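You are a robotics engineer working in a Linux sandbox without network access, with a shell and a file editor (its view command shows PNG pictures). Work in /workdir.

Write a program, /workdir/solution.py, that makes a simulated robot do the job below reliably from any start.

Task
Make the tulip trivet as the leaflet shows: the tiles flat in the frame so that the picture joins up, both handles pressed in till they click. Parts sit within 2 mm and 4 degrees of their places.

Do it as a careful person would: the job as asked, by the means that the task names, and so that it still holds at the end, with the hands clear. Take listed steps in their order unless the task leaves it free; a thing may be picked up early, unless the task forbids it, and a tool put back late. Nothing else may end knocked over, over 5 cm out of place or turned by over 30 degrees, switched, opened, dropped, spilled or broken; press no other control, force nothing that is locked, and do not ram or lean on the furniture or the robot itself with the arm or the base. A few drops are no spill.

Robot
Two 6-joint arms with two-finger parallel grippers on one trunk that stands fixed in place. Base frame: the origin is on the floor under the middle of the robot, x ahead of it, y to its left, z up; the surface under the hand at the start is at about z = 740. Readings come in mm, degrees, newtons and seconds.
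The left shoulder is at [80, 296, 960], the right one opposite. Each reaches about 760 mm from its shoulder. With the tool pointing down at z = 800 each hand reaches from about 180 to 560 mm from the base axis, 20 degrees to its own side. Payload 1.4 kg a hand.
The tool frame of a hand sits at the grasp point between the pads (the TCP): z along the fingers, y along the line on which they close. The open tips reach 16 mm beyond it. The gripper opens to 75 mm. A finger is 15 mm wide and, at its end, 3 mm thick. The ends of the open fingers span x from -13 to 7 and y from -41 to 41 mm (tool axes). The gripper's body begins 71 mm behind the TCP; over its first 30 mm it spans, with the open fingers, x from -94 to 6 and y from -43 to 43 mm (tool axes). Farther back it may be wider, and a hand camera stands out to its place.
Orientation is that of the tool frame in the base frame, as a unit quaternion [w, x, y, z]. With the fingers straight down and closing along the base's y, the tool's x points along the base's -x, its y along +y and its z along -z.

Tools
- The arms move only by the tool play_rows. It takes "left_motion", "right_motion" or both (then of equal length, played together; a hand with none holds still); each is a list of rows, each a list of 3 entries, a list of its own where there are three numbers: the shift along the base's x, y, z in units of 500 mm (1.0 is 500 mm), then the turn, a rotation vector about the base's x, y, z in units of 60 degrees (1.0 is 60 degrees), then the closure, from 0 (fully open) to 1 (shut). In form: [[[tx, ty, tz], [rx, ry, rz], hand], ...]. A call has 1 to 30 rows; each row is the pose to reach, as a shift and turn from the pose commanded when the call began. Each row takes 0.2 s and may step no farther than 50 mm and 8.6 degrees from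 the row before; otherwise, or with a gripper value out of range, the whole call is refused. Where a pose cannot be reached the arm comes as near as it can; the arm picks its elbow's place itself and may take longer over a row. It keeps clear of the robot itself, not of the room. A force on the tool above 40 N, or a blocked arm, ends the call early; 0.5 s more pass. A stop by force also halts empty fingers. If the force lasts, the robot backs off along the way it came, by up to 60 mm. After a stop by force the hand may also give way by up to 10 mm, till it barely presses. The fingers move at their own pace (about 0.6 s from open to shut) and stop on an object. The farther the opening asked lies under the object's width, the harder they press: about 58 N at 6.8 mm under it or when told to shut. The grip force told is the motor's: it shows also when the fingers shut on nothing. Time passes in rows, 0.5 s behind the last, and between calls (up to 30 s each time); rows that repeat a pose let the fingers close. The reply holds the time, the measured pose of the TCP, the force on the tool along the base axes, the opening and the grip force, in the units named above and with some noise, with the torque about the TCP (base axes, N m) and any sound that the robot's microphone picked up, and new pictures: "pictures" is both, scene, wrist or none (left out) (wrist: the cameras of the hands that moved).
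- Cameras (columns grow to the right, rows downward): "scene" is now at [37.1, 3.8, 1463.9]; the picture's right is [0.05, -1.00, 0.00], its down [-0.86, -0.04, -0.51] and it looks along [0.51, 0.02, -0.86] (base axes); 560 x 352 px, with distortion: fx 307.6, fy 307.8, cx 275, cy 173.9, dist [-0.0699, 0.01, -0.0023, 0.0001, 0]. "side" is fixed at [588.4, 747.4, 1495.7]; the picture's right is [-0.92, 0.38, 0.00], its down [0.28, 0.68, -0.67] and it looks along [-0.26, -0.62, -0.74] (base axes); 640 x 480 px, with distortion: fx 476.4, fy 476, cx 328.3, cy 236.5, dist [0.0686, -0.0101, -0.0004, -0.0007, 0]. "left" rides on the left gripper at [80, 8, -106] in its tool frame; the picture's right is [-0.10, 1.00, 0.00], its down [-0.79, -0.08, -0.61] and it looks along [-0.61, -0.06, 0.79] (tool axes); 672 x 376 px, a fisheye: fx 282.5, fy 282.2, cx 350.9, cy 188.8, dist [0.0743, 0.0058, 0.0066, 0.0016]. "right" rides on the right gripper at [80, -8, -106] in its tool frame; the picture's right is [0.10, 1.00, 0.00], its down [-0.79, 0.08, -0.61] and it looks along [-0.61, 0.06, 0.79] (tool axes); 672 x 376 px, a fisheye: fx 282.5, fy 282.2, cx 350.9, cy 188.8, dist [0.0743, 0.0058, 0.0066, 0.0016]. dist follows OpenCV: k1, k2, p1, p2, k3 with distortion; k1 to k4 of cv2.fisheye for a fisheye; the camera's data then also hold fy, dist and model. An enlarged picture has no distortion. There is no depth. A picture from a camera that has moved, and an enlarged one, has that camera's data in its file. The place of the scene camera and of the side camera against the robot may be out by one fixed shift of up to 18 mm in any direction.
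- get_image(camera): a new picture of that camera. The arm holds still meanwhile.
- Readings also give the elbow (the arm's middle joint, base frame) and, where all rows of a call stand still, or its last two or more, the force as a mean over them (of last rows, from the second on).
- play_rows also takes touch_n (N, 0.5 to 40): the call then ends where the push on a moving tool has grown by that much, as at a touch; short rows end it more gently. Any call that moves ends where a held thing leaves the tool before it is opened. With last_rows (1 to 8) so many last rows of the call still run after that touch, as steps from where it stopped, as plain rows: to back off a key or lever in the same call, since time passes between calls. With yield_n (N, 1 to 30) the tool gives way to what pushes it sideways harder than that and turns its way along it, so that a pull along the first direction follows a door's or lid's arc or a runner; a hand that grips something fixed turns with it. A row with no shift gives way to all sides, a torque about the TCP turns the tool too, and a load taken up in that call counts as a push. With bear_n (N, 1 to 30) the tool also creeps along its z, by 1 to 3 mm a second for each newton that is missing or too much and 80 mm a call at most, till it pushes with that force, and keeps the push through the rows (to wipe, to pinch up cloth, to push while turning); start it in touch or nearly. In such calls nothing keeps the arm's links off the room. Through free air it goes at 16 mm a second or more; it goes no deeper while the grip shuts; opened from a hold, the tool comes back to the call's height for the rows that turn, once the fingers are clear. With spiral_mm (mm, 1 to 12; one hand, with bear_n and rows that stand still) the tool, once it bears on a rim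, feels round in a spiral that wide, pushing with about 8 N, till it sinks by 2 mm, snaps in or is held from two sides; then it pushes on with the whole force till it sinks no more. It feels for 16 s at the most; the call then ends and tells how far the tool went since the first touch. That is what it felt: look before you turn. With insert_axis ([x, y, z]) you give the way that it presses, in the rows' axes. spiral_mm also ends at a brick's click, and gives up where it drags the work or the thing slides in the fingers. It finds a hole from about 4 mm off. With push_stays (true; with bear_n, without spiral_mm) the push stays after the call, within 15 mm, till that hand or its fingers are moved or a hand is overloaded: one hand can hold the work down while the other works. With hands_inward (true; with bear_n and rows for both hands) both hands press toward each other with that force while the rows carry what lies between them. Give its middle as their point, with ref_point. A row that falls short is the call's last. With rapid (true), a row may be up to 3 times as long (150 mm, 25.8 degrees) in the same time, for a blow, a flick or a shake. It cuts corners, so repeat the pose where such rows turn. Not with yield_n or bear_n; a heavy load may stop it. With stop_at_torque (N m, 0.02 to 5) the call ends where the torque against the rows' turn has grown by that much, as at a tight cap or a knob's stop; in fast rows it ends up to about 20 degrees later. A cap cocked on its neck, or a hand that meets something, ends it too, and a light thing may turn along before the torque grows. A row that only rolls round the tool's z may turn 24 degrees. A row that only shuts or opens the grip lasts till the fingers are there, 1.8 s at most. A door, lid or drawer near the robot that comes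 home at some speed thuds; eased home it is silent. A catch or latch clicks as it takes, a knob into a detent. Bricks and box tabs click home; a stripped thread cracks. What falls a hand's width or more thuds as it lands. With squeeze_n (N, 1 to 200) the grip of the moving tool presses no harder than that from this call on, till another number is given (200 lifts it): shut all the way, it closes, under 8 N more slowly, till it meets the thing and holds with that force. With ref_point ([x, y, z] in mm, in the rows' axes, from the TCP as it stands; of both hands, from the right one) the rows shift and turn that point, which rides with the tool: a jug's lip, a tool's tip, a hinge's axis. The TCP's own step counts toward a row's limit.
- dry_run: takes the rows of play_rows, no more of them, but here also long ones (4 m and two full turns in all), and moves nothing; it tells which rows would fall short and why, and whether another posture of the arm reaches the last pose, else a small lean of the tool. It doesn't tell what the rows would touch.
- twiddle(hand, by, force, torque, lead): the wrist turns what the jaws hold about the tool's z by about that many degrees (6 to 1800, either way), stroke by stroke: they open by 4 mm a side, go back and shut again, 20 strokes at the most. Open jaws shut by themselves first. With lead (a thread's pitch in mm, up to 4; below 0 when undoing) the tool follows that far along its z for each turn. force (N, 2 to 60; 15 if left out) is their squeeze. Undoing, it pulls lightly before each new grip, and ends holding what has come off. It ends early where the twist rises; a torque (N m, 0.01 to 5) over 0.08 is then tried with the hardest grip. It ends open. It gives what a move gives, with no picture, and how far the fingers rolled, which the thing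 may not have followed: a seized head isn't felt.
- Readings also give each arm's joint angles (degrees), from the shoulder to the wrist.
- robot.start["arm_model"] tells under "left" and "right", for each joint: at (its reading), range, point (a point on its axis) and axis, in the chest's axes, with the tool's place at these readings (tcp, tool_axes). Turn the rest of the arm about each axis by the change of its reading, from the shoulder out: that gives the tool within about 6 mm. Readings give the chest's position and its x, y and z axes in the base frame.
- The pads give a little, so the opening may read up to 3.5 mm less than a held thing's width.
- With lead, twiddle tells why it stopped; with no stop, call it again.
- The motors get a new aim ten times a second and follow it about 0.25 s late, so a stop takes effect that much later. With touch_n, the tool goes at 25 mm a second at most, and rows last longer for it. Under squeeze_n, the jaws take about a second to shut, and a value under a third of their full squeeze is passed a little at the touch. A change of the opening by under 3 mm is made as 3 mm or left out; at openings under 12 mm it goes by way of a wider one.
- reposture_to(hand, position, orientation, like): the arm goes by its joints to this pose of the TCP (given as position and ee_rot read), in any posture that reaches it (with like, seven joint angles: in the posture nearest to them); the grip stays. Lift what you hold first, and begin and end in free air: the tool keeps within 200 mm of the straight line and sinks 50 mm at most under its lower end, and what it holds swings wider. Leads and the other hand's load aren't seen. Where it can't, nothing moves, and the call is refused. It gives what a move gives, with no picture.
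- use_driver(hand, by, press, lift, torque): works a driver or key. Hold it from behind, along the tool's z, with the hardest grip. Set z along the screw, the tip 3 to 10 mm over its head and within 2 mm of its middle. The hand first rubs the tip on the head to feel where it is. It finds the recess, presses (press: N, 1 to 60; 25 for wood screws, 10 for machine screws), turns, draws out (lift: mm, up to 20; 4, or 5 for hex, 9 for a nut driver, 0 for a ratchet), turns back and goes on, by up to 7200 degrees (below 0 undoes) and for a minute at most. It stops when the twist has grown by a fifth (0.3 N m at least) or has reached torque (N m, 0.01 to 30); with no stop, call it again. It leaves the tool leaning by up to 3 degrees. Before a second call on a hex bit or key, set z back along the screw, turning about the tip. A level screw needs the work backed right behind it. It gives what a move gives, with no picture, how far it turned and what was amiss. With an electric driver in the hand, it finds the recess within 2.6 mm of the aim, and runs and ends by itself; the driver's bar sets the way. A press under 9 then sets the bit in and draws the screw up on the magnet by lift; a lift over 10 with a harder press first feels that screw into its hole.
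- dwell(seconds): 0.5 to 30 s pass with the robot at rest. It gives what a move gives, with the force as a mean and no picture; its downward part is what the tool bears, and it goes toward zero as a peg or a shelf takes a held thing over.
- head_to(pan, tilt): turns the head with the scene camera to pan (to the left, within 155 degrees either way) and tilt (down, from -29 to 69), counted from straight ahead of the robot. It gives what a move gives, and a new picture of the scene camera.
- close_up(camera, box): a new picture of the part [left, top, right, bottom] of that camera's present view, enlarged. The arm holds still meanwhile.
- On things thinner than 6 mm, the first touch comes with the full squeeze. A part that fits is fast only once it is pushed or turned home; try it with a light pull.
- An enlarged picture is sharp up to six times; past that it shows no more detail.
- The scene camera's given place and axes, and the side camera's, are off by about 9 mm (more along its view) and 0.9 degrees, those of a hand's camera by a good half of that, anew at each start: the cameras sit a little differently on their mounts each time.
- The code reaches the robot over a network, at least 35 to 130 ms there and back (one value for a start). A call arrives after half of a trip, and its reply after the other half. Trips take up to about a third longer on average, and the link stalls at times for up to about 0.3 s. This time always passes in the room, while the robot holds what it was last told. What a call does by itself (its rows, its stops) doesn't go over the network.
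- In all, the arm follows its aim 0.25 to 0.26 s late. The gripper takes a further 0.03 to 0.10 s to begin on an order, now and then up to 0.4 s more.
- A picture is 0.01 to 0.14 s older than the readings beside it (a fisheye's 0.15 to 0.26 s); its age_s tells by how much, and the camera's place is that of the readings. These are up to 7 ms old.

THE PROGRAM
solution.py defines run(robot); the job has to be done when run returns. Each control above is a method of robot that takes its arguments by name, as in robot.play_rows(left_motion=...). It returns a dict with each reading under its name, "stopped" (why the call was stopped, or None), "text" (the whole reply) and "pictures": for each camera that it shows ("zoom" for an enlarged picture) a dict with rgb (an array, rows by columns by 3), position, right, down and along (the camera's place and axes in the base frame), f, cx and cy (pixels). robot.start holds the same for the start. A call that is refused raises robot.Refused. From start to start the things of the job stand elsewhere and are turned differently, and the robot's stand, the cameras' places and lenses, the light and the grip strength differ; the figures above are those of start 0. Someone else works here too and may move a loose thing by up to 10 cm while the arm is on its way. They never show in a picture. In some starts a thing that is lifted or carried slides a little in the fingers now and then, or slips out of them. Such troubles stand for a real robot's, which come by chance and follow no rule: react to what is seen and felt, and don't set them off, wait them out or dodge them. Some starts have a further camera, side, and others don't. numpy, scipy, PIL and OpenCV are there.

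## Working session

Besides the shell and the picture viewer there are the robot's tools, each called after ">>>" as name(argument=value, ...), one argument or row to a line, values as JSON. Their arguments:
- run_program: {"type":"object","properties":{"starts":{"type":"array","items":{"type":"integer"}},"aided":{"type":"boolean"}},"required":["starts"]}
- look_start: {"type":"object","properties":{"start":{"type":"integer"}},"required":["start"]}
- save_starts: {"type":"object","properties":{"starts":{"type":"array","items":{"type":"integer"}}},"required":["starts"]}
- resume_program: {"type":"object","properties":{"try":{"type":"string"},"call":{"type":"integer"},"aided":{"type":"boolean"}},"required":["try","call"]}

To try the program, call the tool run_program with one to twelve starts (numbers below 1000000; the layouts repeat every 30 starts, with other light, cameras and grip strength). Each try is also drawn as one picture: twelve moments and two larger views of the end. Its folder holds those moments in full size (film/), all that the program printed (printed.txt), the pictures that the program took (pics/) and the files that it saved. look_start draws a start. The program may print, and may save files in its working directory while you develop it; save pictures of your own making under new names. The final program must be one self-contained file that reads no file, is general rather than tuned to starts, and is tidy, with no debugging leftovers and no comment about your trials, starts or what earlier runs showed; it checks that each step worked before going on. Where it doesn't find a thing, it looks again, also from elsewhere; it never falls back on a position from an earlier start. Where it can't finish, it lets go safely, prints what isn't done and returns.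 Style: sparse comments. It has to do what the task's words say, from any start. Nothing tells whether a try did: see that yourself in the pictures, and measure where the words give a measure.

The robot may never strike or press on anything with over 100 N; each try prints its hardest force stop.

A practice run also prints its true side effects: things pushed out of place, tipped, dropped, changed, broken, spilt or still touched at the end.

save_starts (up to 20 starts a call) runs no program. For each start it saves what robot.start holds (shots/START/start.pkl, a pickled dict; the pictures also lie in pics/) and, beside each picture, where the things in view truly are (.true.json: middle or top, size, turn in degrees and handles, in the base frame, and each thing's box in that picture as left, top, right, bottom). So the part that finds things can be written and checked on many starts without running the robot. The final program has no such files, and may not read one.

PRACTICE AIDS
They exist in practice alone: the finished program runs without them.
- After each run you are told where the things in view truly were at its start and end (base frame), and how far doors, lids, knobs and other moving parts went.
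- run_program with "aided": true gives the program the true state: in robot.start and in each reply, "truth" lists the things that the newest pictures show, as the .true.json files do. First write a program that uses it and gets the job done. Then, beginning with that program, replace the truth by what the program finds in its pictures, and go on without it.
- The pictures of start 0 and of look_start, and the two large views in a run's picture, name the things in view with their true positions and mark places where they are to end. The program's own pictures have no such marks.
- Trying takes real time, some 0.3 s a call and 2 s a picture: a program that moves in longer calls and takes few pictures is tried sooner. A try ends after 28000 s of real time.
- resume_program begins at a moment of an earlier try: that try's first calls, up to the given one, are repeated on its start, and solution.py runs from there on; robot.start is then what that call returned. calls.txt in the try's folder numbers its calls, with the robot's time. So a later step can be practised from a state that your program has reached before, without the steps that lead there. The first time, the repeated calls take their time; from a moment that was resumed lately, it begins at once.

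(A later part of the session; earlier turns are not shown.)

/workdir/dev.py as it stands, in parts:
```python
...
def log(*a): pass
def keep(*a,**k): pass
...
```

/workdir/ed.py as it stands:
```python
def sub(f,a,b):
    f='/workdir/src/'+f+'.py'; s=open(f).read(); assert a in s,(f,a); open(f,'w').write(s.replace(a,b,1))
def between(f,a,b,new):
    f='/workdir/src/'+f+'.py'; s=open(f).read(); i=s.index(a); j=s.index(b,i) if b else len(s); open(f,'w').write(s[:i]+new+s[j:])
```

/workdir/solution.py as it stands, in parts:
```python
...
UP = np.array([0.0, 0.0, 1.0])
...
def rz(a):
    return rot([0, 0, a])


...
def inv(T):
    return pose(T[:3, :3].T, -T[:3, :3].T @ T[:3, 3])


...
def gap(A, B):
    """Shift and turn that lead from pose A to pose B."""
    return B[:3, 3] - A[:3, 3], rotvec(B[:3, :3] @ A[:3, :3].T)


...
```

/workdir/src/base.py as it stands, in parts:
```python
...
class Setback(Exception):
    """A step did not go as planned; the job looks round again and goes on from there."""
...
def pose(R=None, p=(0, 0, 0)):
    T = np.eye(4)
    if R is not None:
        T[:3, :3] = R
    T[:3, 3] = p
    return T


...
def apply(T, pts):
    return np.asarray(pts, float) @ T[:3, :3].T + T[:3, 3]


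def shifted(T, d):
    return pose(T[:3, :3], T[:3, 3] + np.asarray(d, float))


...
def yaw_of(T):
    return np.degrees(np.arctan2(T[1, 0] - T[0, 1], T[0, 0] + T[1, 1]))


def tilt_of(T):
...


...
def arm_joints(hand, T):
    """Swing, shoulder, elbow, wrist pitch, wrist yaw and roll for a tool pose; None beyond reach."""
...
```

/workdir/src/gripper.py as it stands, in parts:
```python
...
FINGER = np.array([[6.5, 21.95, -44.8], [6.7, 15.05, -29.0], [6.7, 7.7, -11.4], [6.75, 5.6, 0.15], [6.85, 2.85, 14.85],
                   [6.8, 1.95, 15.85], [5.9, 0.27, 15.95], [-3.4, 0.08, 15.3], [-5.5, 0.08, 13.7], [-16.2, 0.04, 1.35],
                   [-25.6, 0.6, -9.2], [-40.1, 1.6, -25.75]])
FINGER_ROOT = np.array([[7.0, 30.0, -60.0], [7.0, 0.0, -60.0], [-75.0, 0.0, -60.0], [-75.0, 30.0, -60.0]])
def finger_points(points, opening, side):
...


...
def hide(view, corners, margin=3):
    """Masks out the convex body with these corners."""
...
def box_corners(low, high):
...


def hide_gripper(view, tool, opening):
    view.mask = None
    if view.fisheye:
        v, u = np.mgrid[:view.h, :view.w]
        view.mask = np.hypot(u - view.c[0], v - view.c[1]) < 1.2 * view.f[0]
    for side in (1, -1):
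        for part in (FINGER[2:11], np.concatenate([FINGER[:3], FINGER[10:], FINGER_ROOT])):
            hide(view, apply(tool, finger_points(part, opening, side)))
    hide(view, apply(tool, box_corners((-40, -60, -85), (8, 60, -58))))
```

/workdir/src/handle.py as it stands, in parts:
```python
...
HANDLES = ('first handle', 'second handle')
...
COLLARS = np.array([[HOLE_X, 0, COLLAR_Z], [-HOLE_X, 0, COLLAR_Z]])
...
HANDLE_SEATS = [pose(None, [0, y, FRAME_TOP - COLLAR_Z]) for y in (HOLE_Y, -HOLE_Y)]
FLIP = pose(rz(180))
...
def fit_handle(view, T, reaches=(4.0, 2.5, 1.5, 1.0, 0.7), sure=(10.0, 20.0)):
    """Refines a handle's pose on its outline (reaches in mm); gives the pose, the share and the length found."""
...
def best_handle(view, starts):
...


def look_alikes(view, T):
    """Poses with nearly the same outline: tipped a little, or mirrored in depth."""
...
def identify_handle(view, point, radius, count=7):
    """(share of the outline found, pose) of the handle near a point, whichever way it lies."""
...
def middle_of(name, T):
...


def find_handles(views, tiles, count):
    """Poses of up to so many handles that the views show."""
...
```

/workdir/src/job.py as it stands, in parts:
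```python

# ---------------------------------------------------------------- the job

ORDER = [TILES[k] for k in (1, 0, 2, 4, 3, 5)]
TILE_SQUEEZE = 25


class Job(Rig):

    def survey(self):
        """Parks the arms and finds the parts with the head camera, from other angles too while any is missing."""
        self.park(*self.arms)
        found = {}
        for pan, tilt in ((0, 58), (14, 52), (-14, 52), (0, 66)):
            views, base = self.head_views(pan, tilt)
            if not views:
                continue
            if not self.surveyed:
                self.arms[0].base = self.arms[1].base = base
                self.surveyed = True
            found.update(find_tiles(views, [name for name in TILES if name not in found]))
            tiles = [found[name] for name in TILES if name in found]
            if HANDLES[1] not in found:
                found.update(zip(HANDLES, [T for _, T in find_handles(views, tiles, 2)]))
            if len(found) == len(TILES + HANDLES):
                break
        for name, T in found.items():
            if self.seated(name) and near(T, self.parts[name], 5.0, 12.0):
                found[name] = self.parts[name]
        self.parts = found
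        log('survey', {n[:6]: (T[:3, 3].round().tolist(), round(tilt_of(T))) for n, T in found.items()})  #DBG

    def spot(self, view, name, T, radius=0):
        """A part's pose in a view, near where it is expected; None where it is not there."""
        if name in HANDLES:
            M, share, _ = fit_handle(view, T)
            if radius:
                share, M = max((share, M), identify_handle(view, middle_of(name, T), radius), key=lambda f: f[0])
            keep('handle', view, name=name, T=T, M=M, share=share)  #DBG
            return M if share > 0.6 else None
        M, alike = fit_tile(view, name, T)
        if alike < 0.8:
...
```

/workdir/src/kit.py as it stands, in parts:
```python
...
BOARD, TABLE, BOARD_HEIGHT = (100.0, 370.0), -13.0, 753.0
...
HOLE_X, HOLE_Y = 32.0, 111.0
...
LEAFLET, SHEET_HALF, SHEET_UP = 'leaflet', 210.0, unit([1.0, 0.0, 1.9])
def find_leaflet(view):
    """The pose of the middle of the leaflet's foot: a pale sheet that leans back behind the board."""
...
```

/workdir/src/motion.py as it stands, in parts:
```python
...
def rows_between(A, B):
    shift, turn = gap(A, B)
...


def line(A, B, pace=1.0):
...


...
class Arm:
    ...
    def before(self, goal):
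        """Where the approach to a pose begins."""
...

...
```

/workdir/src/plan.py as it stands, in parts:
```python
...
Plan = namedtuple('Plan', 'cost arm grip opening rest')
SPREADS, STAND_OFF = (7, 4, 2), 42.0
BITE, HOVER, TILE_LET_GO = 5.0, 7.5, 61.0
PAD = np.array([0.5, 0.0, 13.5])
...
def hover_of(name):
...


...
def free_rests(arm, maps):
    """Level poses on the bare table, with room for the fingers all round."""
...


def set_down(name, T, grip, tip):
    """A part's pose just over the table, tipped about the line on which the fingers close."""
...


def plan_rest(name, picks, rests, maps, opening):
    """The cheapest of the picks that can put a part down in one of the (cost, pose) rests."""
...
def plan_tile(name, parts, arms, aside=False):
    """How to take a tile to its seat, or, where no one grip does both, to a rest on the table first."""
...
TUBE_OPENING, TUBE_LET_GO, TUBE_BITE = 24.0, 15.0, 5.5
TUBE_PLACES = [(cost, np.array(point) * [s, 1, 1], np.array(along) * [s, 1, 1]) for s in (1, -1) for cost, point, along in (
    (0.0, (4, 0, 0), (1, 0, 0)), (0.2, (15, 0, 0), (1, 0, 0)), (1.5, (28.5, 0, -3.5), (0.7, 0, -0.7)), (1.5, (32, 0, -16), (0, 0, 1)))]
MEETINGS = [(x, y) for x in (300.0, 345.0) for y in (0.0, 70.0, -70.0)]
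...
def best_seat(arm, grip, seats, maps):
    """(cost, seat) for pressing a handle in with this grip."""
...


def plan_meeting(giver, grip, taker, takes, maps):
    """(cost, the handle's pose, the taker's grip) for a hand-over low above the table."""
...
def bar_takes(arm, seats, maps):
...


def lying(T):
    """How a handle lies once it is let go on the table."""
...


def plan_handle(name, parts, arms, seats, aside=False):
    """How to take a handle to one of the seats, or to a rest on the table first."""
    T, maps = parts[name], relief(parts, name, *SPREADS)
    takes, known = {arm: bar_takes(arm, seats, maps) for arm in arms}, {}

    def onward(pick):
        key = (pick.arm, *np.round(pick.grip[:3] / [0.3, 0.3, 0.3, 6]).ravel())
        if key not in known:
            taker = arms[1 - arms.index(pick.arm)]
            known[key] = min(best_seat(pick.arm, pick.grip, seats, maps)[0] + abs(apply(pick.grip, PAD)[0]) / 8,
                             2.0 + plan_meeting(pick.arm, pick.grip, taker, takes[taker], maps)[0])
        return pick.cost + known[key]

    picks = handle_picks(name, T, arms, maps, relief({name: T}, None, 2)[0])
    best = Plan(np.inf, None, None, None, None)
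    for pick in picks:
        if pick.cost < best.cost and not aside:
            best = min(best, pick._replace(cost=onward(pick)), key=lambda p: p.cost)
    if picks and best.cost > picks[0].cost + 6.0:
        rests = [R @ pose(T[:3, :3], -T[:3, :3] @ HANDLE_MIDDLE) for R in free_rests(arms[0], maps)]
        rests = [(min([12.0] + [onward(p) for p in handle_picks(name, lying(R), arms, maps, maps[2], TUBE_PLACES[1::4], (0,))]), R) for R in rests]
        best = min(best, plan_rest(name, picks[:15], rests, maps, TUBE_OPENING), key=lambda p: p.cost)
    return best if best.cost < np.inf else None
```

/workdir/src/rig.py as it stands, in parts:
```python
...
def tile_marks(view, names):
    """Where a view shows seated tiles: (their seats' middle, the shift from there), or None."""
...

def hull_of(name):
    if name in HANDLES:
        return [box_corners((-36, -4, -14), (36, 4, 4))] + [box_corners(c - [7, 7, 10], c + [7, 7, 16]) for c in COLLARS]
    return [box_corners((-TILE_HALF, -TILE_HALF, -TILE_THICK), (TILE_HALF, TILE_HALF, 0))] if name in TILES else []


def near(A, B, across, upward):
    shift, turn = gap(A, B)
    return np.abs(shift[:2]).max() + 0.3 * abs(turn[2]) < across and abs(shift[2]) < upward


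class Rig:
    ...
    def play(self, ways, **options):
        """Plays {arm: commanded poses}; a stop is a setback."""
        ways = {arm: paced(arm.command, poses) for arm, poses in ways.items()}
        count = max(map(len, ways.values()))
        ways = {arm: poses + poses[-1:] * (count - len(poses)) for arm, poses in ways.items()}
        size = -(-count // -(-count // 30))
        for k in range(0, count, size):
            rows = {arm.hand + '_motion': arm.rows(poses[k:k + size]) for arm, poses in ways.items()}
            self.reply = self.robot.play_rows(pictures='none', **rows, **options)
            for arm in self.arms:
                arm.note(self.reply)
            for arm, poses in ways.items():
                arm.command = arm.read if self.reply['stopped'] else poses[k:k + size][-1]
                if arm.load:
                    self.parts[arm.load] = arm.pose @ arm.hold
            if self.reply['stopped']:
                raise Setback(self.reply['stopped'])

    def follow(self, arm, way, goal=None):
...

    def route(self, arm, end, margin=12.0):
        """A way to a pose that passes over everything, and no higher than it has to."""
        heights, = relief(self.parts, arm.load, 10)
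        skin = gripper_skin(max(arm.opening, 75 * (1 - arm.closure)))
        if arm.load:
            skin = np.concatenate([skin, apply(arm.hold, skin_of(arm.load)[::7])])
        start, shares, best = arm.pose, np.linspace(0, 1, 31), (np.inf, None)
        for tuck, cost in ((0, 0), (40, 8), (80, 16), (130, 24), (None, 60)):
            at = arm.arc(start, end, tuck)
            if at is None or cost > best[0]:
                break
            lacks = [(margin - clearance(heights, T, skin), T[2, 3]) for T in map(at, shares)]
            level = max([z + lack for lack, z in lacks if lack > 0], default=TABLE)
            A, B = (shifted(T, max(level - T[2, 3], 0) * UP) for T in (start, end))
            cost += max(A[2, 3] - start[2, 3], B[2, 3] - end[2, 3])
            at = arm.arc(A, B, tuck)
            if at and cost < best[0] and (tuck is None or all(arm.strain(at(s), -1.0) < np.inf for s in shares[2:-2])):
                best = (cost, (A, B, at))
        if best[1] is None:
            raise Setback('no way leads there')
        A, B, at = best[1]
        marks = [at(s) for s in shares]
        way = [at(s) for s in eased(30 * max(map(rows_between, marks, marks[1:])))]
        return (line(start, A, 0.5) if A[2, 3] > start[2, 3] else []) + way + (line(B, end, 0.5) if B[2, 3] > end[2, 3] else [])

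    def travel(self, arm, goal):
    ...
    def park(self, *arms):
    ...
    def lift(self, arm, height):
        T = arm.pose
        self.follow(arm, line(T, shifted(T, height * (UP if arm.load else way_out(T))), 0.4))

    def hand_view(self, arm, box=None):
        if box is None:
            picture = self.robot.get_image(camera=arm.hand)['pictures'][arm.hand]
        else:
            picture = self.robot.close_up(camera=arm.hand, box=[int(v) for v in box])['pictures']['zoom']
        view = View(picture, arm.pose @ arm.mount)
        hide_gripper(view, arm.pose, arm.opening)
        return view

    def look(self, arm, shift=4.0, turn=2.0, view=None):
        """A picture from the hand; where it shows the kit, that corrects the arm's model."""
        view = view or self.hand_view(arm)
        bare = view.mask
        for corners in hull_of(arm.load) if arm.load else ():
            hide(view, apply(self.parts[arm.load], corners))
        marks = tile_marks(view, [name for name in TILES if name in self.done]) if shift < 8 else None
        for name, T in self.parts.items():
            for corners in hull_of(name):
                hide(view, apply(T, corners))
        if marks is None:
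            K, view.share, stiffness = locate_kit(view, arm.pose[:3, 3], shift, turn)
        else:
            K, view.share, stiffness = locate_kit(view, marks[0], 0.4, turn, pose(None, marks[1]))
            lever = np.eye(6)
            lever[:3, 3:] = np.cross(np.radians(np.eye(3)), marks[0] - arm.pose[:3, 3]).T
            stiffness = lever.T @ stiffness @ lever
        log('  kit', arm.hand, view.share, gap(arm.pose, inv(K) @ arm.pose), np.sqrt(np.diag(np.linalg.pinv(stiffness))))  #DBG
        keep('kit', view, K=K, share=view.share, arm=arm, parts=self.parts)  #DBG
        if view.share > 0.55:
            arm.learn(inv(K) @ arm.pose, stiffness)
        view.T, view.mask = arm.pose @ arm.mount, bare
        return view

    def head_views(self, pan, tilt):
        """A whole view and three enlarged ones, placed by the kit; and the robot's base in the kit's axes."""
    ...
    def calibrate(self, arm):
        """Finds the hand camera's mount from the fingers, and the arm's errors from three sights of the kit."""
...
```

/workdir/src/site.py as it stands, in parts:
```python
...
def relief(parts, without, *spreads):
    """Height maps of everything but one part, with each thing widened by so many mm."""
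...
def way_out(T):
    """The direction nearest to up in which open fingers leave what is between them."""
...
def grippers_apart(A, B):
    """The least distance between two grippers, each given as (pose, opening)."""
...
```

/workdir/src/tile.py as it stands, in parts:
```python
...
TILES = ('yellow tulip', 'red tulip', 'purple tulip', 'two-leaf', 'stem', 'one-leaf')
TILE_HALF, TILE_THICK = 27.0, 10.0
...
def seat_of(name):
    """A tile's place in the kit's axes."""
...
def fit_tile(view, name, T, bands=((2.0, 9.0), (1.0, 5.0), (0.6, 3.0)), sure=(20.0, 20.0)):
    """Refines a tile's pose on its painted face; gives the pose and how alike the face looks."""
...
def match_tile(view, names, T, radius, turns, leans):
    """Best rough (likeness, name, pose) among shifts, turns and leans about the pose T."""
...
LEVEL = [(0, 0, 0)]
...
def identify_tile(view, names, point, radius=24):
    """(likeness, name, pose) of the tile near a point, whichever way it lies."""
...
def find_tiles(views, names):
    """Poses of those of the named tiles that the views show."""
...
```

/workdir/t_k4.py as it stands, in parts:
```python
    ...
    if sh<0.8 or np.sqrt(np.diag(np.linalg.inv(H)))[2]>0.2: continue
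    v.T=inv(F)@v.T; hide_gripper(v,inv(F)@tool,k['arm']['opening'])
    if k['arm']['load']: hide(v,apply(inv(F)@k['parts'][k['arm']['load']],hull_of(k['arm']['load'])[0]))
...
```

```bash
cd /workdir && python3 - <<'E'
from ed import *
sub('plan','''    (0.0, (4, 0, 0), (1, 0, 0)), (0.2, (15, 0, 0), (1, 0, 0)), (1.5, (28.5, 0, -3.5), (0.7, 0, -0.7)), (1.5, (32, 0, -16), (0, 0, 1)))]''','''    (0.0, (2, 0, 0), (1, 0, 0)), (0.3, (19, 0, 0), (1, 0, 0)), (0.9, (28.5, 0, -3.5), (0.7, 0, -0.7)), (1.3, (32, 0, -16), (0, 0, 1)))]''')
sub('plan','TUBE_PLACES[1::4]','TUBE_PLACES[2::4]')
between('gripper','def hide_gripper',None,'''def hide_gripper(view, tool, opening):
    for side in (1, -1):
        for part in (FINGER[2:11], np.concatenate([FINGER[:3], FINGER[10:], FINGER_ROOT])):
            hide(view, apply(tool, finger_points(part, opening, side)))
    hide(view, apply(tool, box_corners((-40, -60, -85), (8, 60, -58))))


def hide_own_gripper(view, tool, opening):
    v, u = np.mgrid[:view.h, :view.w]
    view.mask = np.hypot(u - view.c[0], v - view.c[1]) < (1.2 if view.fisheye else 9.0) * view.f[0]
    hide_gripper(view, tool, opening)
''')
s=open('src/rig.py').read().replace('hide_gripper(view, arm.pose','hide_own_gripper(view, arm.pose'); open('src/rig.py','w').write(s)
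sub('rig','''        hide_own_gripper(view, arm.pose, arm.opening)
        return view
''','''        hide_own_gripper(view, arm.pose, arm.opening)
        other = self.other(arm)
        if not other.parked:
            hide_gripper(view, other.pose, other.opening)
            hide(view, apply(other.pose, box_corners((-100, -55, -230), (20, 55, -60))))
        return view
''')
sub('rig','''            if self.reply['stopped']:
                raise''','''                if 'left the tool' in str(self.reply['stopped']):
                    arm.load = None
            if self.reply['stopped']:
                raise''')
sub('rig','''    def route(self''','''    def glide(self, arm, goal, pace=0.4):
        self.follow(arm, line(arm.pose, goal, pace))

    def route(self''')
sub('rig','''        T = arm.pose
        self.follow(arm, line(T, shifted(T, height * (UP if arm.load else way_out(T))), 0.4))
''','''        self.glide(arm, shifted(arm.pose, height * (UP if arm.load else way_out(arm.pose))))
''')
sub('rig','''        for corners in hull_of(arm.load) if arm.load else ():
            hide(view, apply(self.parts[arm.load], corners))
        marks = tile_marks(view, [name for name in TILES if name in self.done]) if shift < 8 else None
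        for name, T in self.parts.items():
            for corners in hull_of(name):
                hide(view, apply(T, corners))
''','''        for name in self.parts:
            if name not in TILES or name not in self.done:
                hide_part(view, name, self.parts[name])
        marks = tile_marks(view, [name for name in TILES if name in self.done]) if shift < 8 else None
        for name in self.done:
            hide_part(view, name, self.parts[name])
''')
between('rig','def hull_of','def near','''def hide_part(view, name, T):
    if name in TILES:
        hide(view, apply(T, box_corners((-TILE_HALF, -TILE_HALF, -TILE_THICK), (TILE_HALF, TILE_HALF, 0))))
    elif name in HANDLES:
        for corners in [box_corners((-36, -4, -14), (36, 4, 4))] + [box_corners(c - [7, 7, 10], c + [7, 7, 16]) for c in COLLARS]:
            hide(view, apply(T, corners))


''')
open('src/job.py','w').write('''

# ---------------------------------------------------------------- the job

ORDER = [TILES[k] for k in (1, 0, 2, 4, 3, 5)] + list(HANDLES)
TILE_SQUEEZE, TUBE_SQUEEZE = 25, 200


def backed(T, distance):
    return shifted(T, -distance * T[:3, 2])


def in_seat(name, T):
    """The seat that a part with this pose sits in, or None."""
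    for seat in [seat_of(name)] if name in TILES else [S @ turn for S in HANDLE_SEATS for turn in (np.eye(4), FLIP)]:
        shift, turn = gap(seat, T)
        if np.abs(shift[:2]).max() < 2.5 and abs(shift[2]) < 1.8 and np.linalg.norm(turn) < 3:
            return seat
    return None


class Job(Rig):

    def survey(self):
        """Parks the arms and finds the parts with the head camera, from other angles too while any is missing."""
        self.park(*self.arms)
        found = {}
        for pan, tilt in ((0, 58), (14, 52), (-14, 52), (0, 66)):
            views, base = self.head_views(pan, tilt)
            if not views:
                continue
            if not self.surveyed:
                self.arms[0].base = self.arms[1].base = base
                self.surveyed = True
            found.setdefault(LEAFLET, find_leaflet(views[0]))
            found.update(find_tiles(views, [name for name in TILES if name not in found]))
            tiles = [found[name] for name in TILES if name in found]
            if HANDLES[1] not in found:
                handles = sorted((T for _, T in find_handles(views, tiles, 2)), key=lambda T: abs(abs(T[1, 3]) - HOLE_Y) + abs(T[0, 3]))
                found.update(zip(HANDLES, handles))
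            if all(name in found for name in ORDER):
                break
        self.done = {name for name in self.done if name not in found or near(found[name], self.parts[name], 8.0, 15.0)}
        self.parts = found | {name: self.parts[name] for name in self.done}
        log('survey', {n[:6]: (T[:3, 3].round().tolist(), round(tilt_of(T))) for n, T in found.items()})  #DBG

    def spot_tile(self, view, name, T, radius):
        M, alike = fit_tile(view, name, T)
        if alike < 0.8:
            M, alike = fit_tile(view, name, match_tile(view, [name], T, np.clip(radius, 12, 30), range(-16, 17, 8), LEVEL)[2])
        if alike < 0.7 and radius:
            alike, _, M = identify_tile(view, [name], T[:3, 3], radius)
            if M is not None:
                M, alike = fit_tile(view, name, M)
        keep('tile', view, name=name, T=T, M=M, share=alike)  #DBG
        log('  spot', name, alike, None if M is None else gap(T, M))  #DBG
        return M if alike > 0.62 else None

    def spot_handle(self, view, name, T, radius):
        M, share, length = fit_handle(view, T)
        if share < 0.85 or radius:
            M, share, length = max((M, share, length), best_handle(view, look_alikes(view, T)), key=lambda f: f[1] * f[2])
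        for reach in (20, radius):
            if share < 0.7 and reach <= radius:
                share, M = max((share, M), identify_handle(view, middle_of(name, T), reach), key=lambda f: f[0])
        keep('handle', view, name=name, T=T, M=M, share=share)  #DBG
        log('  spot', name, share, length, None if M is None else gap(T, M))  #DBG
        twins = [middle_of(n, self.parts[n]) for n in HANDLES if n != name and n in self.parts]
        return M if share > 0.55 and all(np.linalg.norm(middle_of(name, M) - p) > 15 for p in twins) else None

    def sight(self, arm, name, radius=0):
        """Looks from the hand and notes where a part is; it is sought so far round where it should be."""
        view = self.look(arm)
        spot = self.spot_tile if name in TILES else self.spot_handle
        T = spot(view, name, arm.pose @ arm.hold if arm.load == name else self.parts[name], radius)
        if T is None:
            raise Setback('the %s is not where it was' % name)
        self.parts[name] = T
        if arm.load == name:
            arm.hold = inv(arm.pose) @ T
        return T

    def free_seats(self):
        return [S for S in HANDLE_SEATS if not any(near(S, pose(None, self.parts[n][:3, 3]), 20, 20) for n in self.done)]

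    def plan(self, name):
        plan = plan_tile(name, self.parts, self.arms) if name in TILES else plan_handle(name, self.parts, self.arms, self.free_seats())
        if plan is None:
            raise Setback('no grip reaches the %s' % name)
        log('plan', name, plan.arm.hand, plan.cost, plan.opening, 'lean', 180 - tilt_of(self.parts[name] @ plan.grip), apply(plan.grip, PAD), plan.rest is not None)  #DBG
        return plan

    def pick(self, name):
        """Takes a part up; gives the plan that was followed."""
        for attempt in range(5):
            plan = self.plan(name)
            arm, goal = plan.arm, self.parts[name] @ plan.grip
            above = shifted(goal, STAND_OFF * way_out(goal))
            if attempt and rows_between(arm.pose, above) < 1.7 and abs(arm.opening - plan.opening) < 10:
                break
            self.park(self.other(arm))
            arm.closure = 1 - plan.opening / 75
            self.travel(arm, above)
            self.sight(arm, name, 110)
        else:
            raise Setback('the %s does not hold still' % name)
        arm.closure = 1 - plan.opening / 75
        self.follow(arm, line(arm.pose, above, 0.5) + line(above, arm.before(goal), 0.5), goal)
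        for attempt in range(4):
            goal = self.sight(arm, name) @ plan.grip
            shift, turn = gap(goal, arm.pose)
            log('  at grip', shift, turn)  #DBG
            if np.linalg.norm(shift[:2]) < 2.2 and abs(shift[2]) < 1.3 + 0.2 * attempt and np.linalg.norm(turn) < (3 if name in TILES else 6):
                break
            if attempt == 3 or np.linalg.norm(shift) > 12:
                raise Setback('the fingers do not get round the %s' % name)
            self.reach(arm, goal, (1.5, 1.0), 3)
        self.take(arm, name)
        return plan

    def take(self, arm, name):
        self.grip(arm, 0, squeeze_n=TILE_SQUEEZE if name in TILES else TUBE_SQUEEZE)
        log('  gripped', arm.opening, self.reply[arm.hand + '_grip_force'])  #DBG
        if not (49 < arm.opening < 57 if name in TILES else 2.5 < arm.opening < 11):
            raise Setback('the fingers missed the %s' % name)
        arm.load, arm.hold = name, inv(arm.pose) @ self.parts[name]

    def let_go(self, arm, opening):
        arm.load = None
        self.grip(arm, opening)
        self.lift(arm, 30)

    def put_down(self, arm, rest):
        name = arm.load
        grip = inv(arm.hold)
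        self.travel(arm, shifted(rest, 12 * UP) @ grip)
        self.sight(arm, name)
        self.reach(arm, set_down(name, rest @ grip @ arm.hold, inv(arm.hold), 0) @ inv(arm.hold))
        self.let_go(arm, 64 if name in TILES else TUBE_OPENING)
        self.parts[name] = pose(rz(yaw_of(rest)), [*rest[:2, 3], TABLE + TILE_THICK]) if name in TILES else lying(rest)

    def seat_tile(self, arm):
        name = arm.load
        hover = hover_of(name)
        self.travel(arm, shifted(hover, 5 * UP) @ inv(arm.hold))
        self.sight(arm, name)
        for attempt in range(5):
            self.reach(arm, hover @ inv(arm.hold), (0.55, 1.6), 8)
            T = self.sight(arm, name)
            log('  at hover', gap(hover, T), arm.q)  #DBG
            if near(hover, T, 0.9 + 0.15 * attempt, 2.6):
                break
        self.let_go(arm, TILE_LET_GO)
        self.parts[name] = seat_of(name)
        self.check(arm, name)
        log('SEAT', name, arm.hand, attempt, gap(hover, T)[0], '->', gap(seat_of(name), self.parts[name]))  #DBG

    def check(self, arm, name):
        if in_seat(name, self.sight(arm, name, 15)) is not None:
            self.done.add(name)

    def hand_over(self, giver, meeting, grip):
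        name, taker = giver.load, self.other(giver)
        self.travel(giver, meeting @ inv(giver.hold))
        goal = self.sight(giver, name) @ grip
        taker.closure = 1 - TUBE_OPENING / 75
        self.follow(taker, self.route(taker, backed(goal, 90)) + line(backed(goal, 90), backed(goal, 32), 0.4))
        for attempt in range(7):
            goal = self.sight(taker, name) @ grip
            shift, turn = gap(goal @ pose(None, PAD), taker.pose @ pose(None, PAD))
            shift = shift @ goal[:3, :3]
            log('  at meeting', shift, turn, grippers_apart((giver.pose, 8), (taker.pose, taker.opening)))  #DBG
            if np.abs(shift).max() < 1.6 + 0.25 * attempt and np.linalg.norm(turn) < 4:
                break
            self.glide(taker, backed(goal, 20) if shift[2] < -15 and np.abs(shift[:2]).max() > 4 else goal)
        else:
            raise Setback('the hands do not meet')
        self.take(taker, name)
        giver.load = None
        self.grip(giver, TUBE_LET_GO)
        self.glide(giver, backed(giver.pose, 50))
        self.park(giver)
        self.sight(taker, name)
        return taker

    def seat_handle(self, arm):
        name, seats = arm.load, self.free_seats()
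        self.lift(arm, 22)
        self.sight(arm, name, 10)
        maps = relief(self.parts, name, *SPREADS)
        if best_seat(arm, inv(arm.hold), seats, maps)[0] == np.inf:
            cost, meeting, grip = plan_meeting(arm, inv(arm.hold), self.other(arm), bar_takes(self.other(arm), seats, maps), maps)
            if meeting is None:
                raise Setback('the %s cannot be handed over as it is held' % name)
            arm = self.hand_over(arm, meeting, grip)
        cost, seat = best_seat(arm, inv(arm.hold), seats, maps)
        if cost == np.inf:
            raise Setback('the %s cannot be set in as it is held' % name)
        hover = shifted(seat, 13.5 * UP)
        self.travel(arm, shifted(hover, 5 * UP) @ inv(arm.hold))
        self.sight(arm, name)
        for attempt in range(4):
            self.reach(arm, hover @ inv(arm.hold), (0.8, 2.0), 6)
            T = self.sight(arm, name)
            log('  at hover', gap(hover, T), arm.q)  #DBG
            if near(hover, T, 1.2 + 0.2 * attempt, 3.0):
                break
        self.press(arm, seat)
        self.let_go(arm, TUBE_OPENING)
        self.parts[name] = seat
        self.check(arm, name)
        log('SEAT', name, arm.hand, gap(seat, self.parts[name]))  #DBG

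    def press(self, arm, seat):
        self.glide(arm, shifted(seat, 2 * UP) @ inv(arm.hold), 0.1)
        for k in range(14):
            log('  press', k, gap(seat, arm.pose @ arm.hold), arm.force, arm_joints(arm.hand, arm.command) - arm.q, np.array(self.reply[arm.hand + '_wrist_torque']))  #DBG
            if k in (0, 5, 9):
                log('  seen', gap(seat, self.sight(arm, arm.load)))  #DBG
            if 'click' in self.reply['text'] or np.linalg.norm(arm.force) > 33:
                break
            self.play({arm: [shifted(arm.command, -2 * UP), shifted(arm.command, -4 * UP)]})
        log('  seen', gap(seat, self.sight(arm, arm.load)))  #DBG
        self.play({arm: line(arm.command, arm.read, 0.3)})

    def place(self, name):
        plan = self.pick(name)
        if plan.rest is not None:
            self.put_down(plan.arm, plan.rest)
        elif name in TILES:
            self.seat_tile(plan.arm)
        else:
            self.seat_handle(plan.arm)

    def recover(self):
        for arm in self.arms:
            if arm.load:
                self.lift(arm, 15)
                name, maps = arm.load, relief(self.parts, arm.load, *SPREADS)
                R = np.eye(3) if name in TILES else self.parts[name][:3, :3]
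                rests = [(0.0, T @ pose(R, -R @ middle_of(name, np.eye(4)))) for T in free_rests(arm, maps)]
                self.put_down(arm, plan_rest(name, [Plan(0.0, arm, inv(arm.hold), 0, None)], rests, maps, arm.opening + 10).rest)
            elif not arm.parked:
                self.let_go(arm, min(arm.opening + 10, 75))

    def work(self):
        self.survey()
        for arm in self.arms:
            if not arm.calibrated:
                self.calibrate(arm)
                arm.calibrated = True
        for name in ORDER:
            if name not in self.parts:
                raise Setback('the %s is not in sight' % name)
            for _ in range(4):
                if name not in self.done:
                    self.place(name)
        self.park(*self.arms)

    def run(self):
        for attempt in range(3):
            try:
                if attempt:
                    self.recover()
                return self.work()
            except Setback as trouble:
                log('Setback', trouble)  #DBG


def run(robot):
    Job(robot).run()
''')
open('src/e10.py','w').write('\nORDER = list(HANDLES)\n')
E
sed -i 's/hide_gripper(v,/hide_own_gripper(v,/' t_k3.py t_k4.py; ./mk.sh e10 && python3 t_ph.py
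```

```text
0 1s [-31. 322.] t0: l0.4 o24 at[-1. -1.] | [ -11. -365.] t75: r4.2 o24 at[28. -3.] take 1.1 x-0
1 1s [-35. 360.] t95: l3.8 o24 at[-28.  -3.] take 0.6 x-1 | [  88. -374.] t90: r4.2 o24 at[-32. -18.] take 0.7 x1
2 1s [  13. -309.] t99: r5.1 o24 at[-30.  -4.] take 2.1 x11 | [-76. 326.] t96: l4.1 o24 at[-28.  -3.] take 1.0 x5
3 1s [-72. 383.] t47: l5.8 o24 at[-28. -17.] take 1.8 x6 | [ -51. -339.] t92: r6.1 o24 at[4. 0.] rest l3.1 o24 at[27. -2.] take 0.1 x-1
4 1s [ -46. -248.] t96: r3.9 o24 at[ 32. -17.] take 0.5 x1 | [  4. 385.] t95: l3.6 o24 at[29. -4.] take 0.2 x-1
5 1s [  19. -274.] t95: r3.9 o24 at[ 32. -18.] take 0.5 x1 | [ 83. 339.] t89: l3.8 o24 at[17. -0.] take 1.4 x-6
6 2s [-64. 207.] t93: l3.7 o24 at[-32. -18.] take 0.4 x-1 | [  50. -389.] t103: r5.5 o24 at[-32. -17.] take 1.8 x0
7 1s [-123. -290.] t99: r4.9 o24 at[-29.  -4.] take 0.6 x1 | [-97.  70.] t85: l3.6 o24 at[ 32. -18.] take 0.2 x-1
8 1s [   5. -307.] t93: r4.7 o24 at[ 32. -18.] take 0.5 x1 | [-66. 276.] t94: l3.9 o24 at[-32. -18.] take 0.5 x-1
9 2s [ -54. -331.] t91: r4.3 o24 at[-27.  -2.] take 1.3 x1 | [-32. 249.] t120: l9.0 o24 at[ 29. -16.] rest l3.5 o24 at[29. -4.] take 0.2 x-1
```

>>> run_program(
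  starts=[0,4],
  aided=true,
)

```text
start 0: the program ran to its end; ended at 366 s after 154 calls; force stops 0; side effects: none; picture: runs/018_start0/film.png
truly, at the start (base frame, mm): yellow tulip tile middle [594.0, -252.0, 754.0], turned 151.0 degrees; red tulip tile middle [403.0, 259.0, 758.0], turned 159.0 degrees; purple tulip tile middle [450.0, 463.0, 755.0], turned -138.0 degrees; two-leaf tile middle [432.0, -180.0, 758.0], turned 104.0 degrees; stem tile middle [588.0, -51.0, 754.0], turned -90.0 degrees; one-leaf tile middle [523.0, 285.0, 758.0], turned 0.0 degrees; brass handle middle [444.0, 399.0, 773.0], turned 89.0 degrees; brass handle middle [458.0, -298.0, 756.0], turned -79.0 degrees; trivet frame middle [478.0, 80.0, 760.0], turned -90.0 degrees; kit board middle [478.0, 80.0, 752.0], turned -90.0 degrees
truly, at the end (base frame, mm): yellow tulip tile middle [594.0, -252.0, 754.0], turned 151.0 degrees; red tulip tile middle [404.0, 259.0, 758.0], turned 160.0 degrees; purple tulip tile middle [450.0, 463.0, 755.0], turned -138.0 degrees; two-leaf tile middle [432.0, -180.0, 758.0], turned 104.0 degrees; stem tile middle [588.0, -51.0, 754.0], turned -90.0 degrees; one-leaf tile middle [523.0, 285.0, 758.0], turned 0.0 degrees; brass handle middle [308.0, 19.0, 746.0], turned -94.0 degrees; brass handle middle [458.0, -299.0, 756.0], turned -79.0 degrees; kit board middle [478.0, 80.0, 752.0], turned -90.0 degrees; trivet frame middle [478.0, 80.0, 760.0], turned -90.0 degrees; leaflet middle [745.0, 140.0, 873.0], turned -95.0 degrees
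Setback the first handle is not where it was
Setback the fingers do not get round the first handle
Setback the fingers do not get round the first handle
End: calls 154 real 313 cpu 54

start 4: the program ran to its end; ended at 486 s after 233 calls; force stops 0; side effects: trivet handle is still touched; picture: runs/018_start4/film.png
truly, at the start (base frame, mm): yellow tulip tile middle [547.0, -307.0, 758.0], turned -34.0 degrees; red tulip tile middle [399.0, 227.0, 758.0], turned 107.0 degrees; purple tulip tile middle [362.0, 329.0, 754.0], turned 119.0 degrees; two-leaf tile middle [592.0, -400.0, 753.0], turned -155.0 degrees; stem tile middle [523.0, -230.0, 758.0], turned 180.0 degrees; one-leaf tile middle [557.0, 166.0, 758.0], turned 133.0 degrees; brass handle middle [495.0, 355.0, 754.0], turned 76.0 degrees; brass handle middle [415.0, -270.0, 759.0], turned 10.0 degrees; trivet frame middle [478.0, -20.0, 760.0], turned -90.0 degrees; kit board middle [478.0, -20.0, 752.0], turned -90.0 degrees; leaflet middle [733.0, 72.0, 873.0], turned -94.0 degrees
truly, at the end (base frame, mm): yellow tulip tile middle [547.0, -307.0, 758.0], turned -34.0 degrees; red tulip tile middle [399.0, 227.0, 758.0], turned 107.0 degrees; purple tulip tile middle [361.0, 329.0, 754.0], turned 119.0 degrees; two-leaf tile middle [592.0, -401.0, 753.0], turned -154.0 degrees; stem tile middle [523.0, -230.0, 758.0], turned 180.0 degrees; one-leaf tile middle [557.0, 166.0, 758.0], turned 133.0 degrees; brass handle middle [489.0, -135.0, 789.0], turned 88.0 degrees; brass handle middle [479.0, 90.0, 780.0], turned -90.0 degrees; trivet frame middle [478.0, -21.0, 760.0], turned -90.0 degrees; kit board middle [478.0, -20.0, 752.0], turned -90.0 degrees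; leaflet middle [733.0, 72.0, 873.0], turned -94.0 degrees
Setback the first handle does not hold still
SEAT first handle left [0.48 0.51 2.81] [1.06 3.3 2.81]
SEAT first handle left [1.87 -0.44 1.32] [-0.35 2.07 -0.42]
SEAT second handle right [-1.70 1.28 0.47] [2.39 -8.7 3.7]
Setback a pose is out of reach
Setback no way leads there
End: calls 233 real 499 cpu 39
```

```bash
cd /workdir; grep -v "  go\|  kit" runs/018_start4/log.txt | cut -c1-210 | head -120
```

```text
  5   0 survey {'leafle': ([162.0, 100.0, -13.0], 0), 'yellow': ([69.0, -288.0, 9.0], 1), 'red tu': ([-78.0, 247.0, 9.0], 1), 'purple': ([-118.0, 348.0, 8.0], 15), 'one-le': ([79.0, 186.0, 10.0], 0), 'stem': ([
  8   0   mount left 0.96 [4.5 -0.92 -2.15] [-0.06 0.26 -0.13]
 12   4   errors left [-1.25 -0.38 0.33 0.30 1.44 -1.95 26.2 13.3 -1.08 1.04 0.41 0.83 -0.49 -0.22 -0.53 0.01 0.10 -0.14 -0.09]
 16   4   mount right 0.97 [3.1 -4.2 -5.0] [-0.25 -0.37 0.22]
 20   8   errors right [0.15 -0.28 0.13 -0.18 -2.31 -3.1 17.4 14.6 -0.79 0.89 0.40 0.86 -0.43 -0.36 0.46 0.12 -0.00 -0.18 0.06]
 20   8 plan first handle right 4.13 24.00 lean 0.00 [-17.1 -1.29 0.16] False
 23  10   spot first handle 0.90 263.22 [0.79 -0.53 -3.6] [-3.5 2.05 -0.78]
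 23  10 plan first handle right 4.68 24.00 lean 0.00 [32.1 -2.23 -17.5] False
 25  12   spot first handle 0.85 228.00 [0.17 -0.47 2.54] [1.75 -3.3 -0.21]
 25  12 plan first handle right 4.15 24.00 lean 0.00 [-17.1 -0.85 0.09] False
 27  14   spot first handle 0.86 249.95 [-0.27 1.00 -1.79] [-1.13 3.3 0.33]
 27  14 plan first handle right 4.67 24.00 lean 0.00 [32.1 -2.57 -17.5] False
 29  16   spot first handle 0.84 232.00 [0.50 -0.79 1.08] [1.73 -2.28 -0.02]
 29  16 plan first handle right 4.33 24.00 lean 0.00 [17.2 -1.18 0.14] False
 31  18   spot first handle 0.84 236.00 [-0.13 0.28 -0.66] [1.44 0.36 0.84]
 31  18 Setback the first handle does not hold still
 38  18 survey {'leafle': ([162.0, 100.0, -13.0], 0), 'yellow': ([70.0, -288.0, 9.0], 1), 'red tu': ([-78.0, 247.0, 9.0], 1), 'purple': ([-118.0, 348.0, 7.0], 15), 'one-le': ([79.0, 186.0, 10.0], 0), 'stem': ([
 38  18 plan first handle right 4.13 24.00 lean 0.00 [-17.1 -1.33 0.16] False
 40  20   spot first handle 0.89 257.17 [0.80 -0.76 -3.7] [-3.3 2.58 -0.38]
 40  20 plan first handle right 4.69 24.00 lean 0.00 [32.1 -2.24 -17.5] False
 42  22   spot first handle 0.79 212.00 [0.92 0.22 1.04] [2.20 -2.87 0.14]
 42  22 plan first handle right 4.14 24.00 lean 0.00 [-17.1 -1.23 0.14] False
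 44  24   spot first handle 0.91 267.90 [-0.92 0.05 -0.43] [-1.69 2.37 -0.33]
 44  24 plan first handle right 4.65 24.00 lean 0.00 [32.1 -2.26 -17.5] False
 46  26   spot first handle 0.82 222.00 [0.36 -0.21 1.48] [1.21 -2.06 -0.21]
 46  26 plan first handle right 4.51 24.00 lean 0.00 [32.1 -3.3 -17.5] False
 48  28   spot first handle 0.89 209.59 [-1.37 0.92 1.78] [4.1 0.63 2.17]
 48  28   at grip [2.02 1.69 -3.4] [-4.0 -0.36 -2.24]
 50  30   spot first handle 0.82 192.00 [1.15 -0.86 -1.56] [-3.6 -0.34 -1.74]
 50  30   at grip [-2.20 -0.87 3.5] [3.5 0.24 1.94]
 52  32   spot first handle 0.82 196.00 [-0.02 0.49 0.07] [2.30 -0.10 1.00]
 52  32   at grip [0.75 0.46 -1.10] [-2.48 0.09 -0.85]
 53  32   gripped 7.00 53.60
 55  34   spot first handle 0.85 143.15 [5.0 -1.15 -1.53] [-4.1 -0.24 2.36]
 57  36   spot first handle 0.72 139.06 [-1.63 -2.88 0.65] [-1.82 -0.66 -3.3]
 59  38   spot first handle 0.77 113.22 [-1.97 1.78 1.22] [-1.56 0.01 -0.32]
 59  38   at meeting [-2.37 -0.67 -31.4] [0.98 0.03 0.46] inf
 61  40   spot first handle 0.86 128.79 [-6.7 1.98 0.88] [-2.26 -2.65 5.7]
 61  40   at meeting [-4.8 0.36 1.95] [2.30 3.1 -5.7] 9.69
 63  42   spot first handle 0.73 96.43 [1.31 -2.03 -2.55] [2.65 -0.55 -1.32]
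 63  42   at meeting [2.90 -0.83 -3.3] [-2.79 0.61 1.08] 4.11
 65  44   spot first handle 0.83 114.00 [4.7 -1.28 0.01] [-0.65 3.6 -4.6]
 65  44   at meeting [2.59 -0.75 -2.18] [0.18 -3.7 4.9] 7.73
 67  46   spot first handle 0.90 128.00 [0.65 -1.54 -1.80] [0.43 -1.11 0.77]
 67  46   at meeting [0.12 -0.34 -2.22] [-0.16 1.10 -0.57] 11.60
 68  46   gripped 6.30 54.00
 72  48   spot first handle 0.90 92.00 [0.80 0.25 1.16] [-0.87 0.54 -2.74]
 74  50   spot first handle 0.85 88.00 [0.25 -0.59 -0.70] [-0.40 0.96 -1.58]
 77  52   spot first handle 0.90 86.00 [-1.81 -0.27 0.88] [0.47 -8.4 -0.42]
 77  52   at hover [-2.23 -1.01 -0.06] [0.52 -8.2 -0.44] [-27.0 43.0 81.8 40.2 7.8 31.4]
 79  54   spot first handle 0.87 82.00 [-1.01 -0.38 0.90] [-0.38 -3.1 -0.59]
 79  54   at hover [0.06 0.24 1.33] [-0.39 -3.4 -0.64] [-25.1 50.3 68.1 53.4 3.6 30.7]
 80  54   press 0 [1.90 -0.62 15.6] [-0.12 -0.72 0.19] [-9.4 3.4 4.1] [0.44 2.62 -0.38 -0.56 -0.93 0.66] [0.06 -0.21 -0.01]
 81  56   spot first handle 0.93 86.00 [-4.7 0.63 3.2] [0.58 -9.9 1.70]
 81  56   seen [-2.47 0.27 19.5] [0.37 -10.7 2.01]
 82  56   press 1 [-2.38 0.36 19.3] [0.37 -10.7 2.13] [-8.5 2.80 5.7] [0.42 2.89 -0.00 -1.21 -0.94 0.57] [0.07 -0.17 0.01]
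 83  56   press 2 [-2.38 0.26 19.1] [0.37 -10.7 2.13] [-3.7 1.30 7.9] [0.43 3.2 0.37 -1.85 -0.94 0.56] [0.15 -0.15 0.01]
 84  56   press 3 [-2.59 0.35 18.6] [0.26 -10.6 2.13] [-5.6 1.80 9.3] [0.38 3.4 0.64 -2.45 -0.78 0.60] [0.12 -0.21 0.00]
 85  56   press 4 [-2.90 -0.07 18.1] [0.14 -10.4 2.14] [-4.8 0.60 10.3] [0.38 3.7 0.95 -3.1 -0.62 0.59] [0.09 -0.21 0.00]
 86  56   press 5 [-3.6 -0.27 17.1] [0.13 -10.1 2.14] [-2.60 0.40 11.1] [0.38 3.8 1.52 -4.0 -0.46 0.58] [0.11 -0.24 -0.02]
 87  58   spot first handle 0.93 86.00 [-1.93 -0.27 -0.07] [1.15 -6.0 -0.68]
 87  58   seen [-5.8 -0.72 17.8] [1.01 -16.3 1.34]
 88  58   press 6 [-7.9 -1.03 15.1] [0.98 -15.7 1.33] [-2.60 0.50 11.0] [0.42 3.8 1.67 -4.7 -0.20 0.51] [0.13 -0.22 0.01]
 89  58   press 7 [-8.7 -0.34 14.3] [0.86 -15.5 1.34] [-2.80 -0.30 12.5] [0.31 4.2 1.62 -5.2 0.02 0.61] [0.16 -0.17 0.03]
 90  58   press 8 [-8.9 -0.54 13.2] [0.85 -15.4 1.34] [-3.4 1.00 14.8] [0.33 4.4 1.92 -5.8 0.07 0.60] [0.15 -0.19 -0.01]
 91  58   press 9 [-8.9 -0.64 12.9] [0.85 -15.4 1.34] [-3.8 1.30 15.8] [0.34 4.8 2.14 -6.4 0.07 0.58] [0.19 -0.09 0.00]
 92  60   spot first handle 0.95 74.00 [-3.7 0.71 1.25] [0.27 -11.2 2.52]
 92  60   seen [-14.9 0.18 15.1] [1.43 -26.8 4.0]
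 93  60   press 10 [-14.8 0.08 14.9] [1.43 -26.8 4.0] [-4.2 1.70 17.0] [0.34 5.1 2.40 -7.0 0.07 0.58] [0.22 -0.14 0.01]
 94  60   press 11 [-14.9 0.28 14.8] [1.43 -26.8 4.0] [-4.0 0.90 19.0] [0.33 5.5 2.49 -7.5 0.07 0.60] [0.19 -0.07 -0.02]
 95  60   press 12 [-14.8 0.18 14.6] [1.43 -26.8 4.0] [-4.5 0.00 19.4] [0.33 5.9 2.72 -8.1 0.07 0.59] [0.19 -0.11 0.00]
 96  60   press 13 [-14.7 0.18 14.4] [1.43 -26.8 4.0] [-5.1 1.60 21.3] [0.33 6.3 2.90 -8.6 0.07 0.59] [0.21 -0.13 0.00]
 98  62   spot first handle 0.97 76.00 [0.08 -0.10 -1.06] [0.03 -0.57 -0.61]
 98  62   seen [-15.4 0.07 14.2] [1.30 -27.5 3.5]
102  64   spot first handle 0.79 154.00 [0.48 0.51 2.81] [1.06 3.3 2.81]
102  64 SEAT first handle left [0.48 0.51 2.81] [1.06 3.3 2.81]
102  64 plan first handle left 0.48 24.00 lean 20.00 [1.04 0.02 -1.02] False
104  66   spot first handle 0.78 146.00 [-2.47 -0.41 -1.58] [1.35 -10.6 0.43]
104  66 plan first handle left 0.63 24.00 lean 20.00 [1.25 0.04 -1.18] False
106  68   spot first handle 0.70 128.00 [1.73 0.01 -2.43] [-0.54 -2.78 0.52]
106  68   at grip [-0.75 0.08 2.23] [0.66 3.0 -0.53]
109  70   spot first handle 0.72 132.00 [1.22 0.40 -0.68] [-0.43 -1.13 0.30]
109  70   at grip [-0.40 -1.03 0.89] [0.38 0.88 -0.41]
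110  70   gripped 6.70 54.60
112  72   spot first handle 0.83 86.00 [1.70 -1.96 -1.65] [0.89 2.51 -1.70]
114  74   spot first handle 0.82 84.00 [-3.6 0.38 6.1] [-0.05 1.29 -0.76]
116  76   spot first handle 0.75 84.00 [-0.72 -1.06 1.90] [-1.18 3.7 -3.2]
116  76   at hover [-0.95 -0.76 2.29] [-1.18 4.0 -3.1] [-25.4 43.9 80.7 40.6 3.7 29.9]
118  78   spot first handle 0.79 83.28 [-2.50 0.49 3.7] [-0.58 -0.64 0.40]
118  78   at hover [-3.4 0.48 3.3] [-0.43 -0.64 0.58] [-26.5 41.7 85.7 35.3 7.8 33.3]
120  80   spot first handle 0.76 84.00 [1.69 -1.67 -2.99] [-1.33 -1.16 -3.7]
120  80   at hover [1.93 -1.64 -2.02] [-1.40 -1.18 -3.7] [-26.3 43.2 83.5 36.5 7.5 32.5]
124  82   spot first handle 0.85 90.00 [4.7 3.4 -8.1] [3.9 -2.11 8.9]
124  82   at hover [5.3 3.0 -8.8] [3.8 -2.10 8.9] [-26.6 44.3 81.1 40.2 9.2 36.4]
125  82   press 0 [1.26 0.80 2.53] [-0.03 -0.17 0.41] [3.1 -1.70 -2.80] [0.32 -1.83 0.71 -0.75 -0.84 -0.68] [0.03 -0.06 0.09]
126  84   spot first handle 0.72 76.68 [-3.8 -1.81 7.4] [-3.1 3.1 -7.6]
126  84   seen [-2.81 -0.72 7.9] [-3.1 3.1 -7.3]
127  84   press 1 [-2.92 -1.03 7.9] [-3.2 3.1 -7.4] [5.3 -3.3 -0.80] [0.32 -1.46 1.02 -1.38 -0.72 -0.59] [0.07 0.04 0.06]
128  84   press 2 [-1.22 -1.85 7.5] [-3.4 2.65 -7.4] [5.3 -3.2 1.20] [0.32 -1.11 1.21 -1.41 -0.72 -0.58] [0.07 0.13 0.05]
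129  84   press 3 [-1.33 -1.97 7.3] [-3.6 2.63 -7.6] [6.5 -3.5 2.40] [0.27 -0.67 1.37 -1.90 -0.49 -0.44] [0.14 0.13 0.05]
130  84   press 4 [-1.33 -1.97 7.2] [-3.5 2.52 -7.7] [5.4 -3.2 4.4] [0.29 -0.23 1.52 -2.39 -0.53 -0.34] [0.14 0.22 0.04]
131  84   press 5 [-1.24 -1.98 6.7] [-3.6 2.39 -7.7] [4.1 -2.30 5.2] [0.27 0.23 1.55 -2.71 -0.47 -0.32] [0.13 0.25 0.03]
132  86   spot first handle 0.82 88.45 [-1.18 0.50 1.58] [0.06 -1.43 0.80]
132  86   seen [-2.35 -1.50 8.7] [-3.6 0.93 -6.9]
133  86   press 6 [-2.45 -1.59 8.5] [-3.7 0.58 -6.9] [4.5 -1.90 7.2] [0.30 0.91 1.22 -2.71 -0.53 -0.34] [0.13 0.26 0.06]
134  86   press 7 [-2.46 -1.60 8.3] [-3.8 0.58 -7.0] [3.8 -1.20 8.0] [0.26 1.33 1.40 -3.3 -0.41 -0.32] [0.15 0.23 0.02]
135  86   press 8 [-2.36 -1.80 8.1] [-3.8 0.58 -7.0] [2.20 -1.00 9.3] [0.28 1.69 1.72 -3.9 -0.42 -0.33] [0.17 0.16 0.09]
136  86   press 9 [-2.26 -1.80 7.9] [-3.8 0.58 -7.0] [1.40 -0.80 10.3] [0.28 2.07 1.99 -4.6 -0.42 -0.33] [0.16 0.15 0.05]
137  88   spot first handle 0.78 82.65 [0.81 -0.36 -1.01] [0.63 1.24 -0.21]
137  88   seen [-1.50 -1.78 7.6] [-3.3 1.78 -7.1]
138  88   press 10 [-1.50 -1.78 7.4] [-3.3 1.78 -7.1] [0.80 -0.90 12.6] [0.28 2.48 2.21 -5.2 -0.42 -0.33] [0.19 0.18 0.10]
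139  88   press 11 [-1.50 -1.48 7.0] [-3.3 1.67 -7.1] [1.30 -1.10 14.3] [0.26 3.00 2.18 -5.6 -0.46 -0.30] [0.19 0.18 0.05]
140  88   press 12 [-1.50 -1.59 6.7] [-3.4 1.66 -7.1] [-0.50 -0.60 16.1] [0.23 3.4 2.30 -6.1 -0.35 -0.29] [0.21 0.17 0.09]
141  88   press 13 [-1.40 -1.59 6.5] [-3.4 1.66 -7.1] [-0.60 -0.10 17.3] [0.23 3.9 2.51 -6.7 -0.35 -0.29] [0.24 0.18 0.15]
143  90   spot first handle 0.89 84.00 [1.39 1.80 0.05] [4.6 5.6 5.1]
143  90   seen [0.08 -0.06 7.5] [0.75 7.3 -1.87]
147  92   spot first handle 0.93 176.00 [1.87 -0.44 1.32] [-0.35 2.07 -0.42]
147  92 SEAT first handle left [1.87 -0.44 1.32] [-0.35 2.07 -0.42]
147  92 plan second handle left 4.12 24.00 lean 20.00 [28.8 -1.28 -4.0] False
149  94   spot second handle 0.84 242.00 [1.09 1.24 -1.37] [0.88 0.59 -0.03]
```

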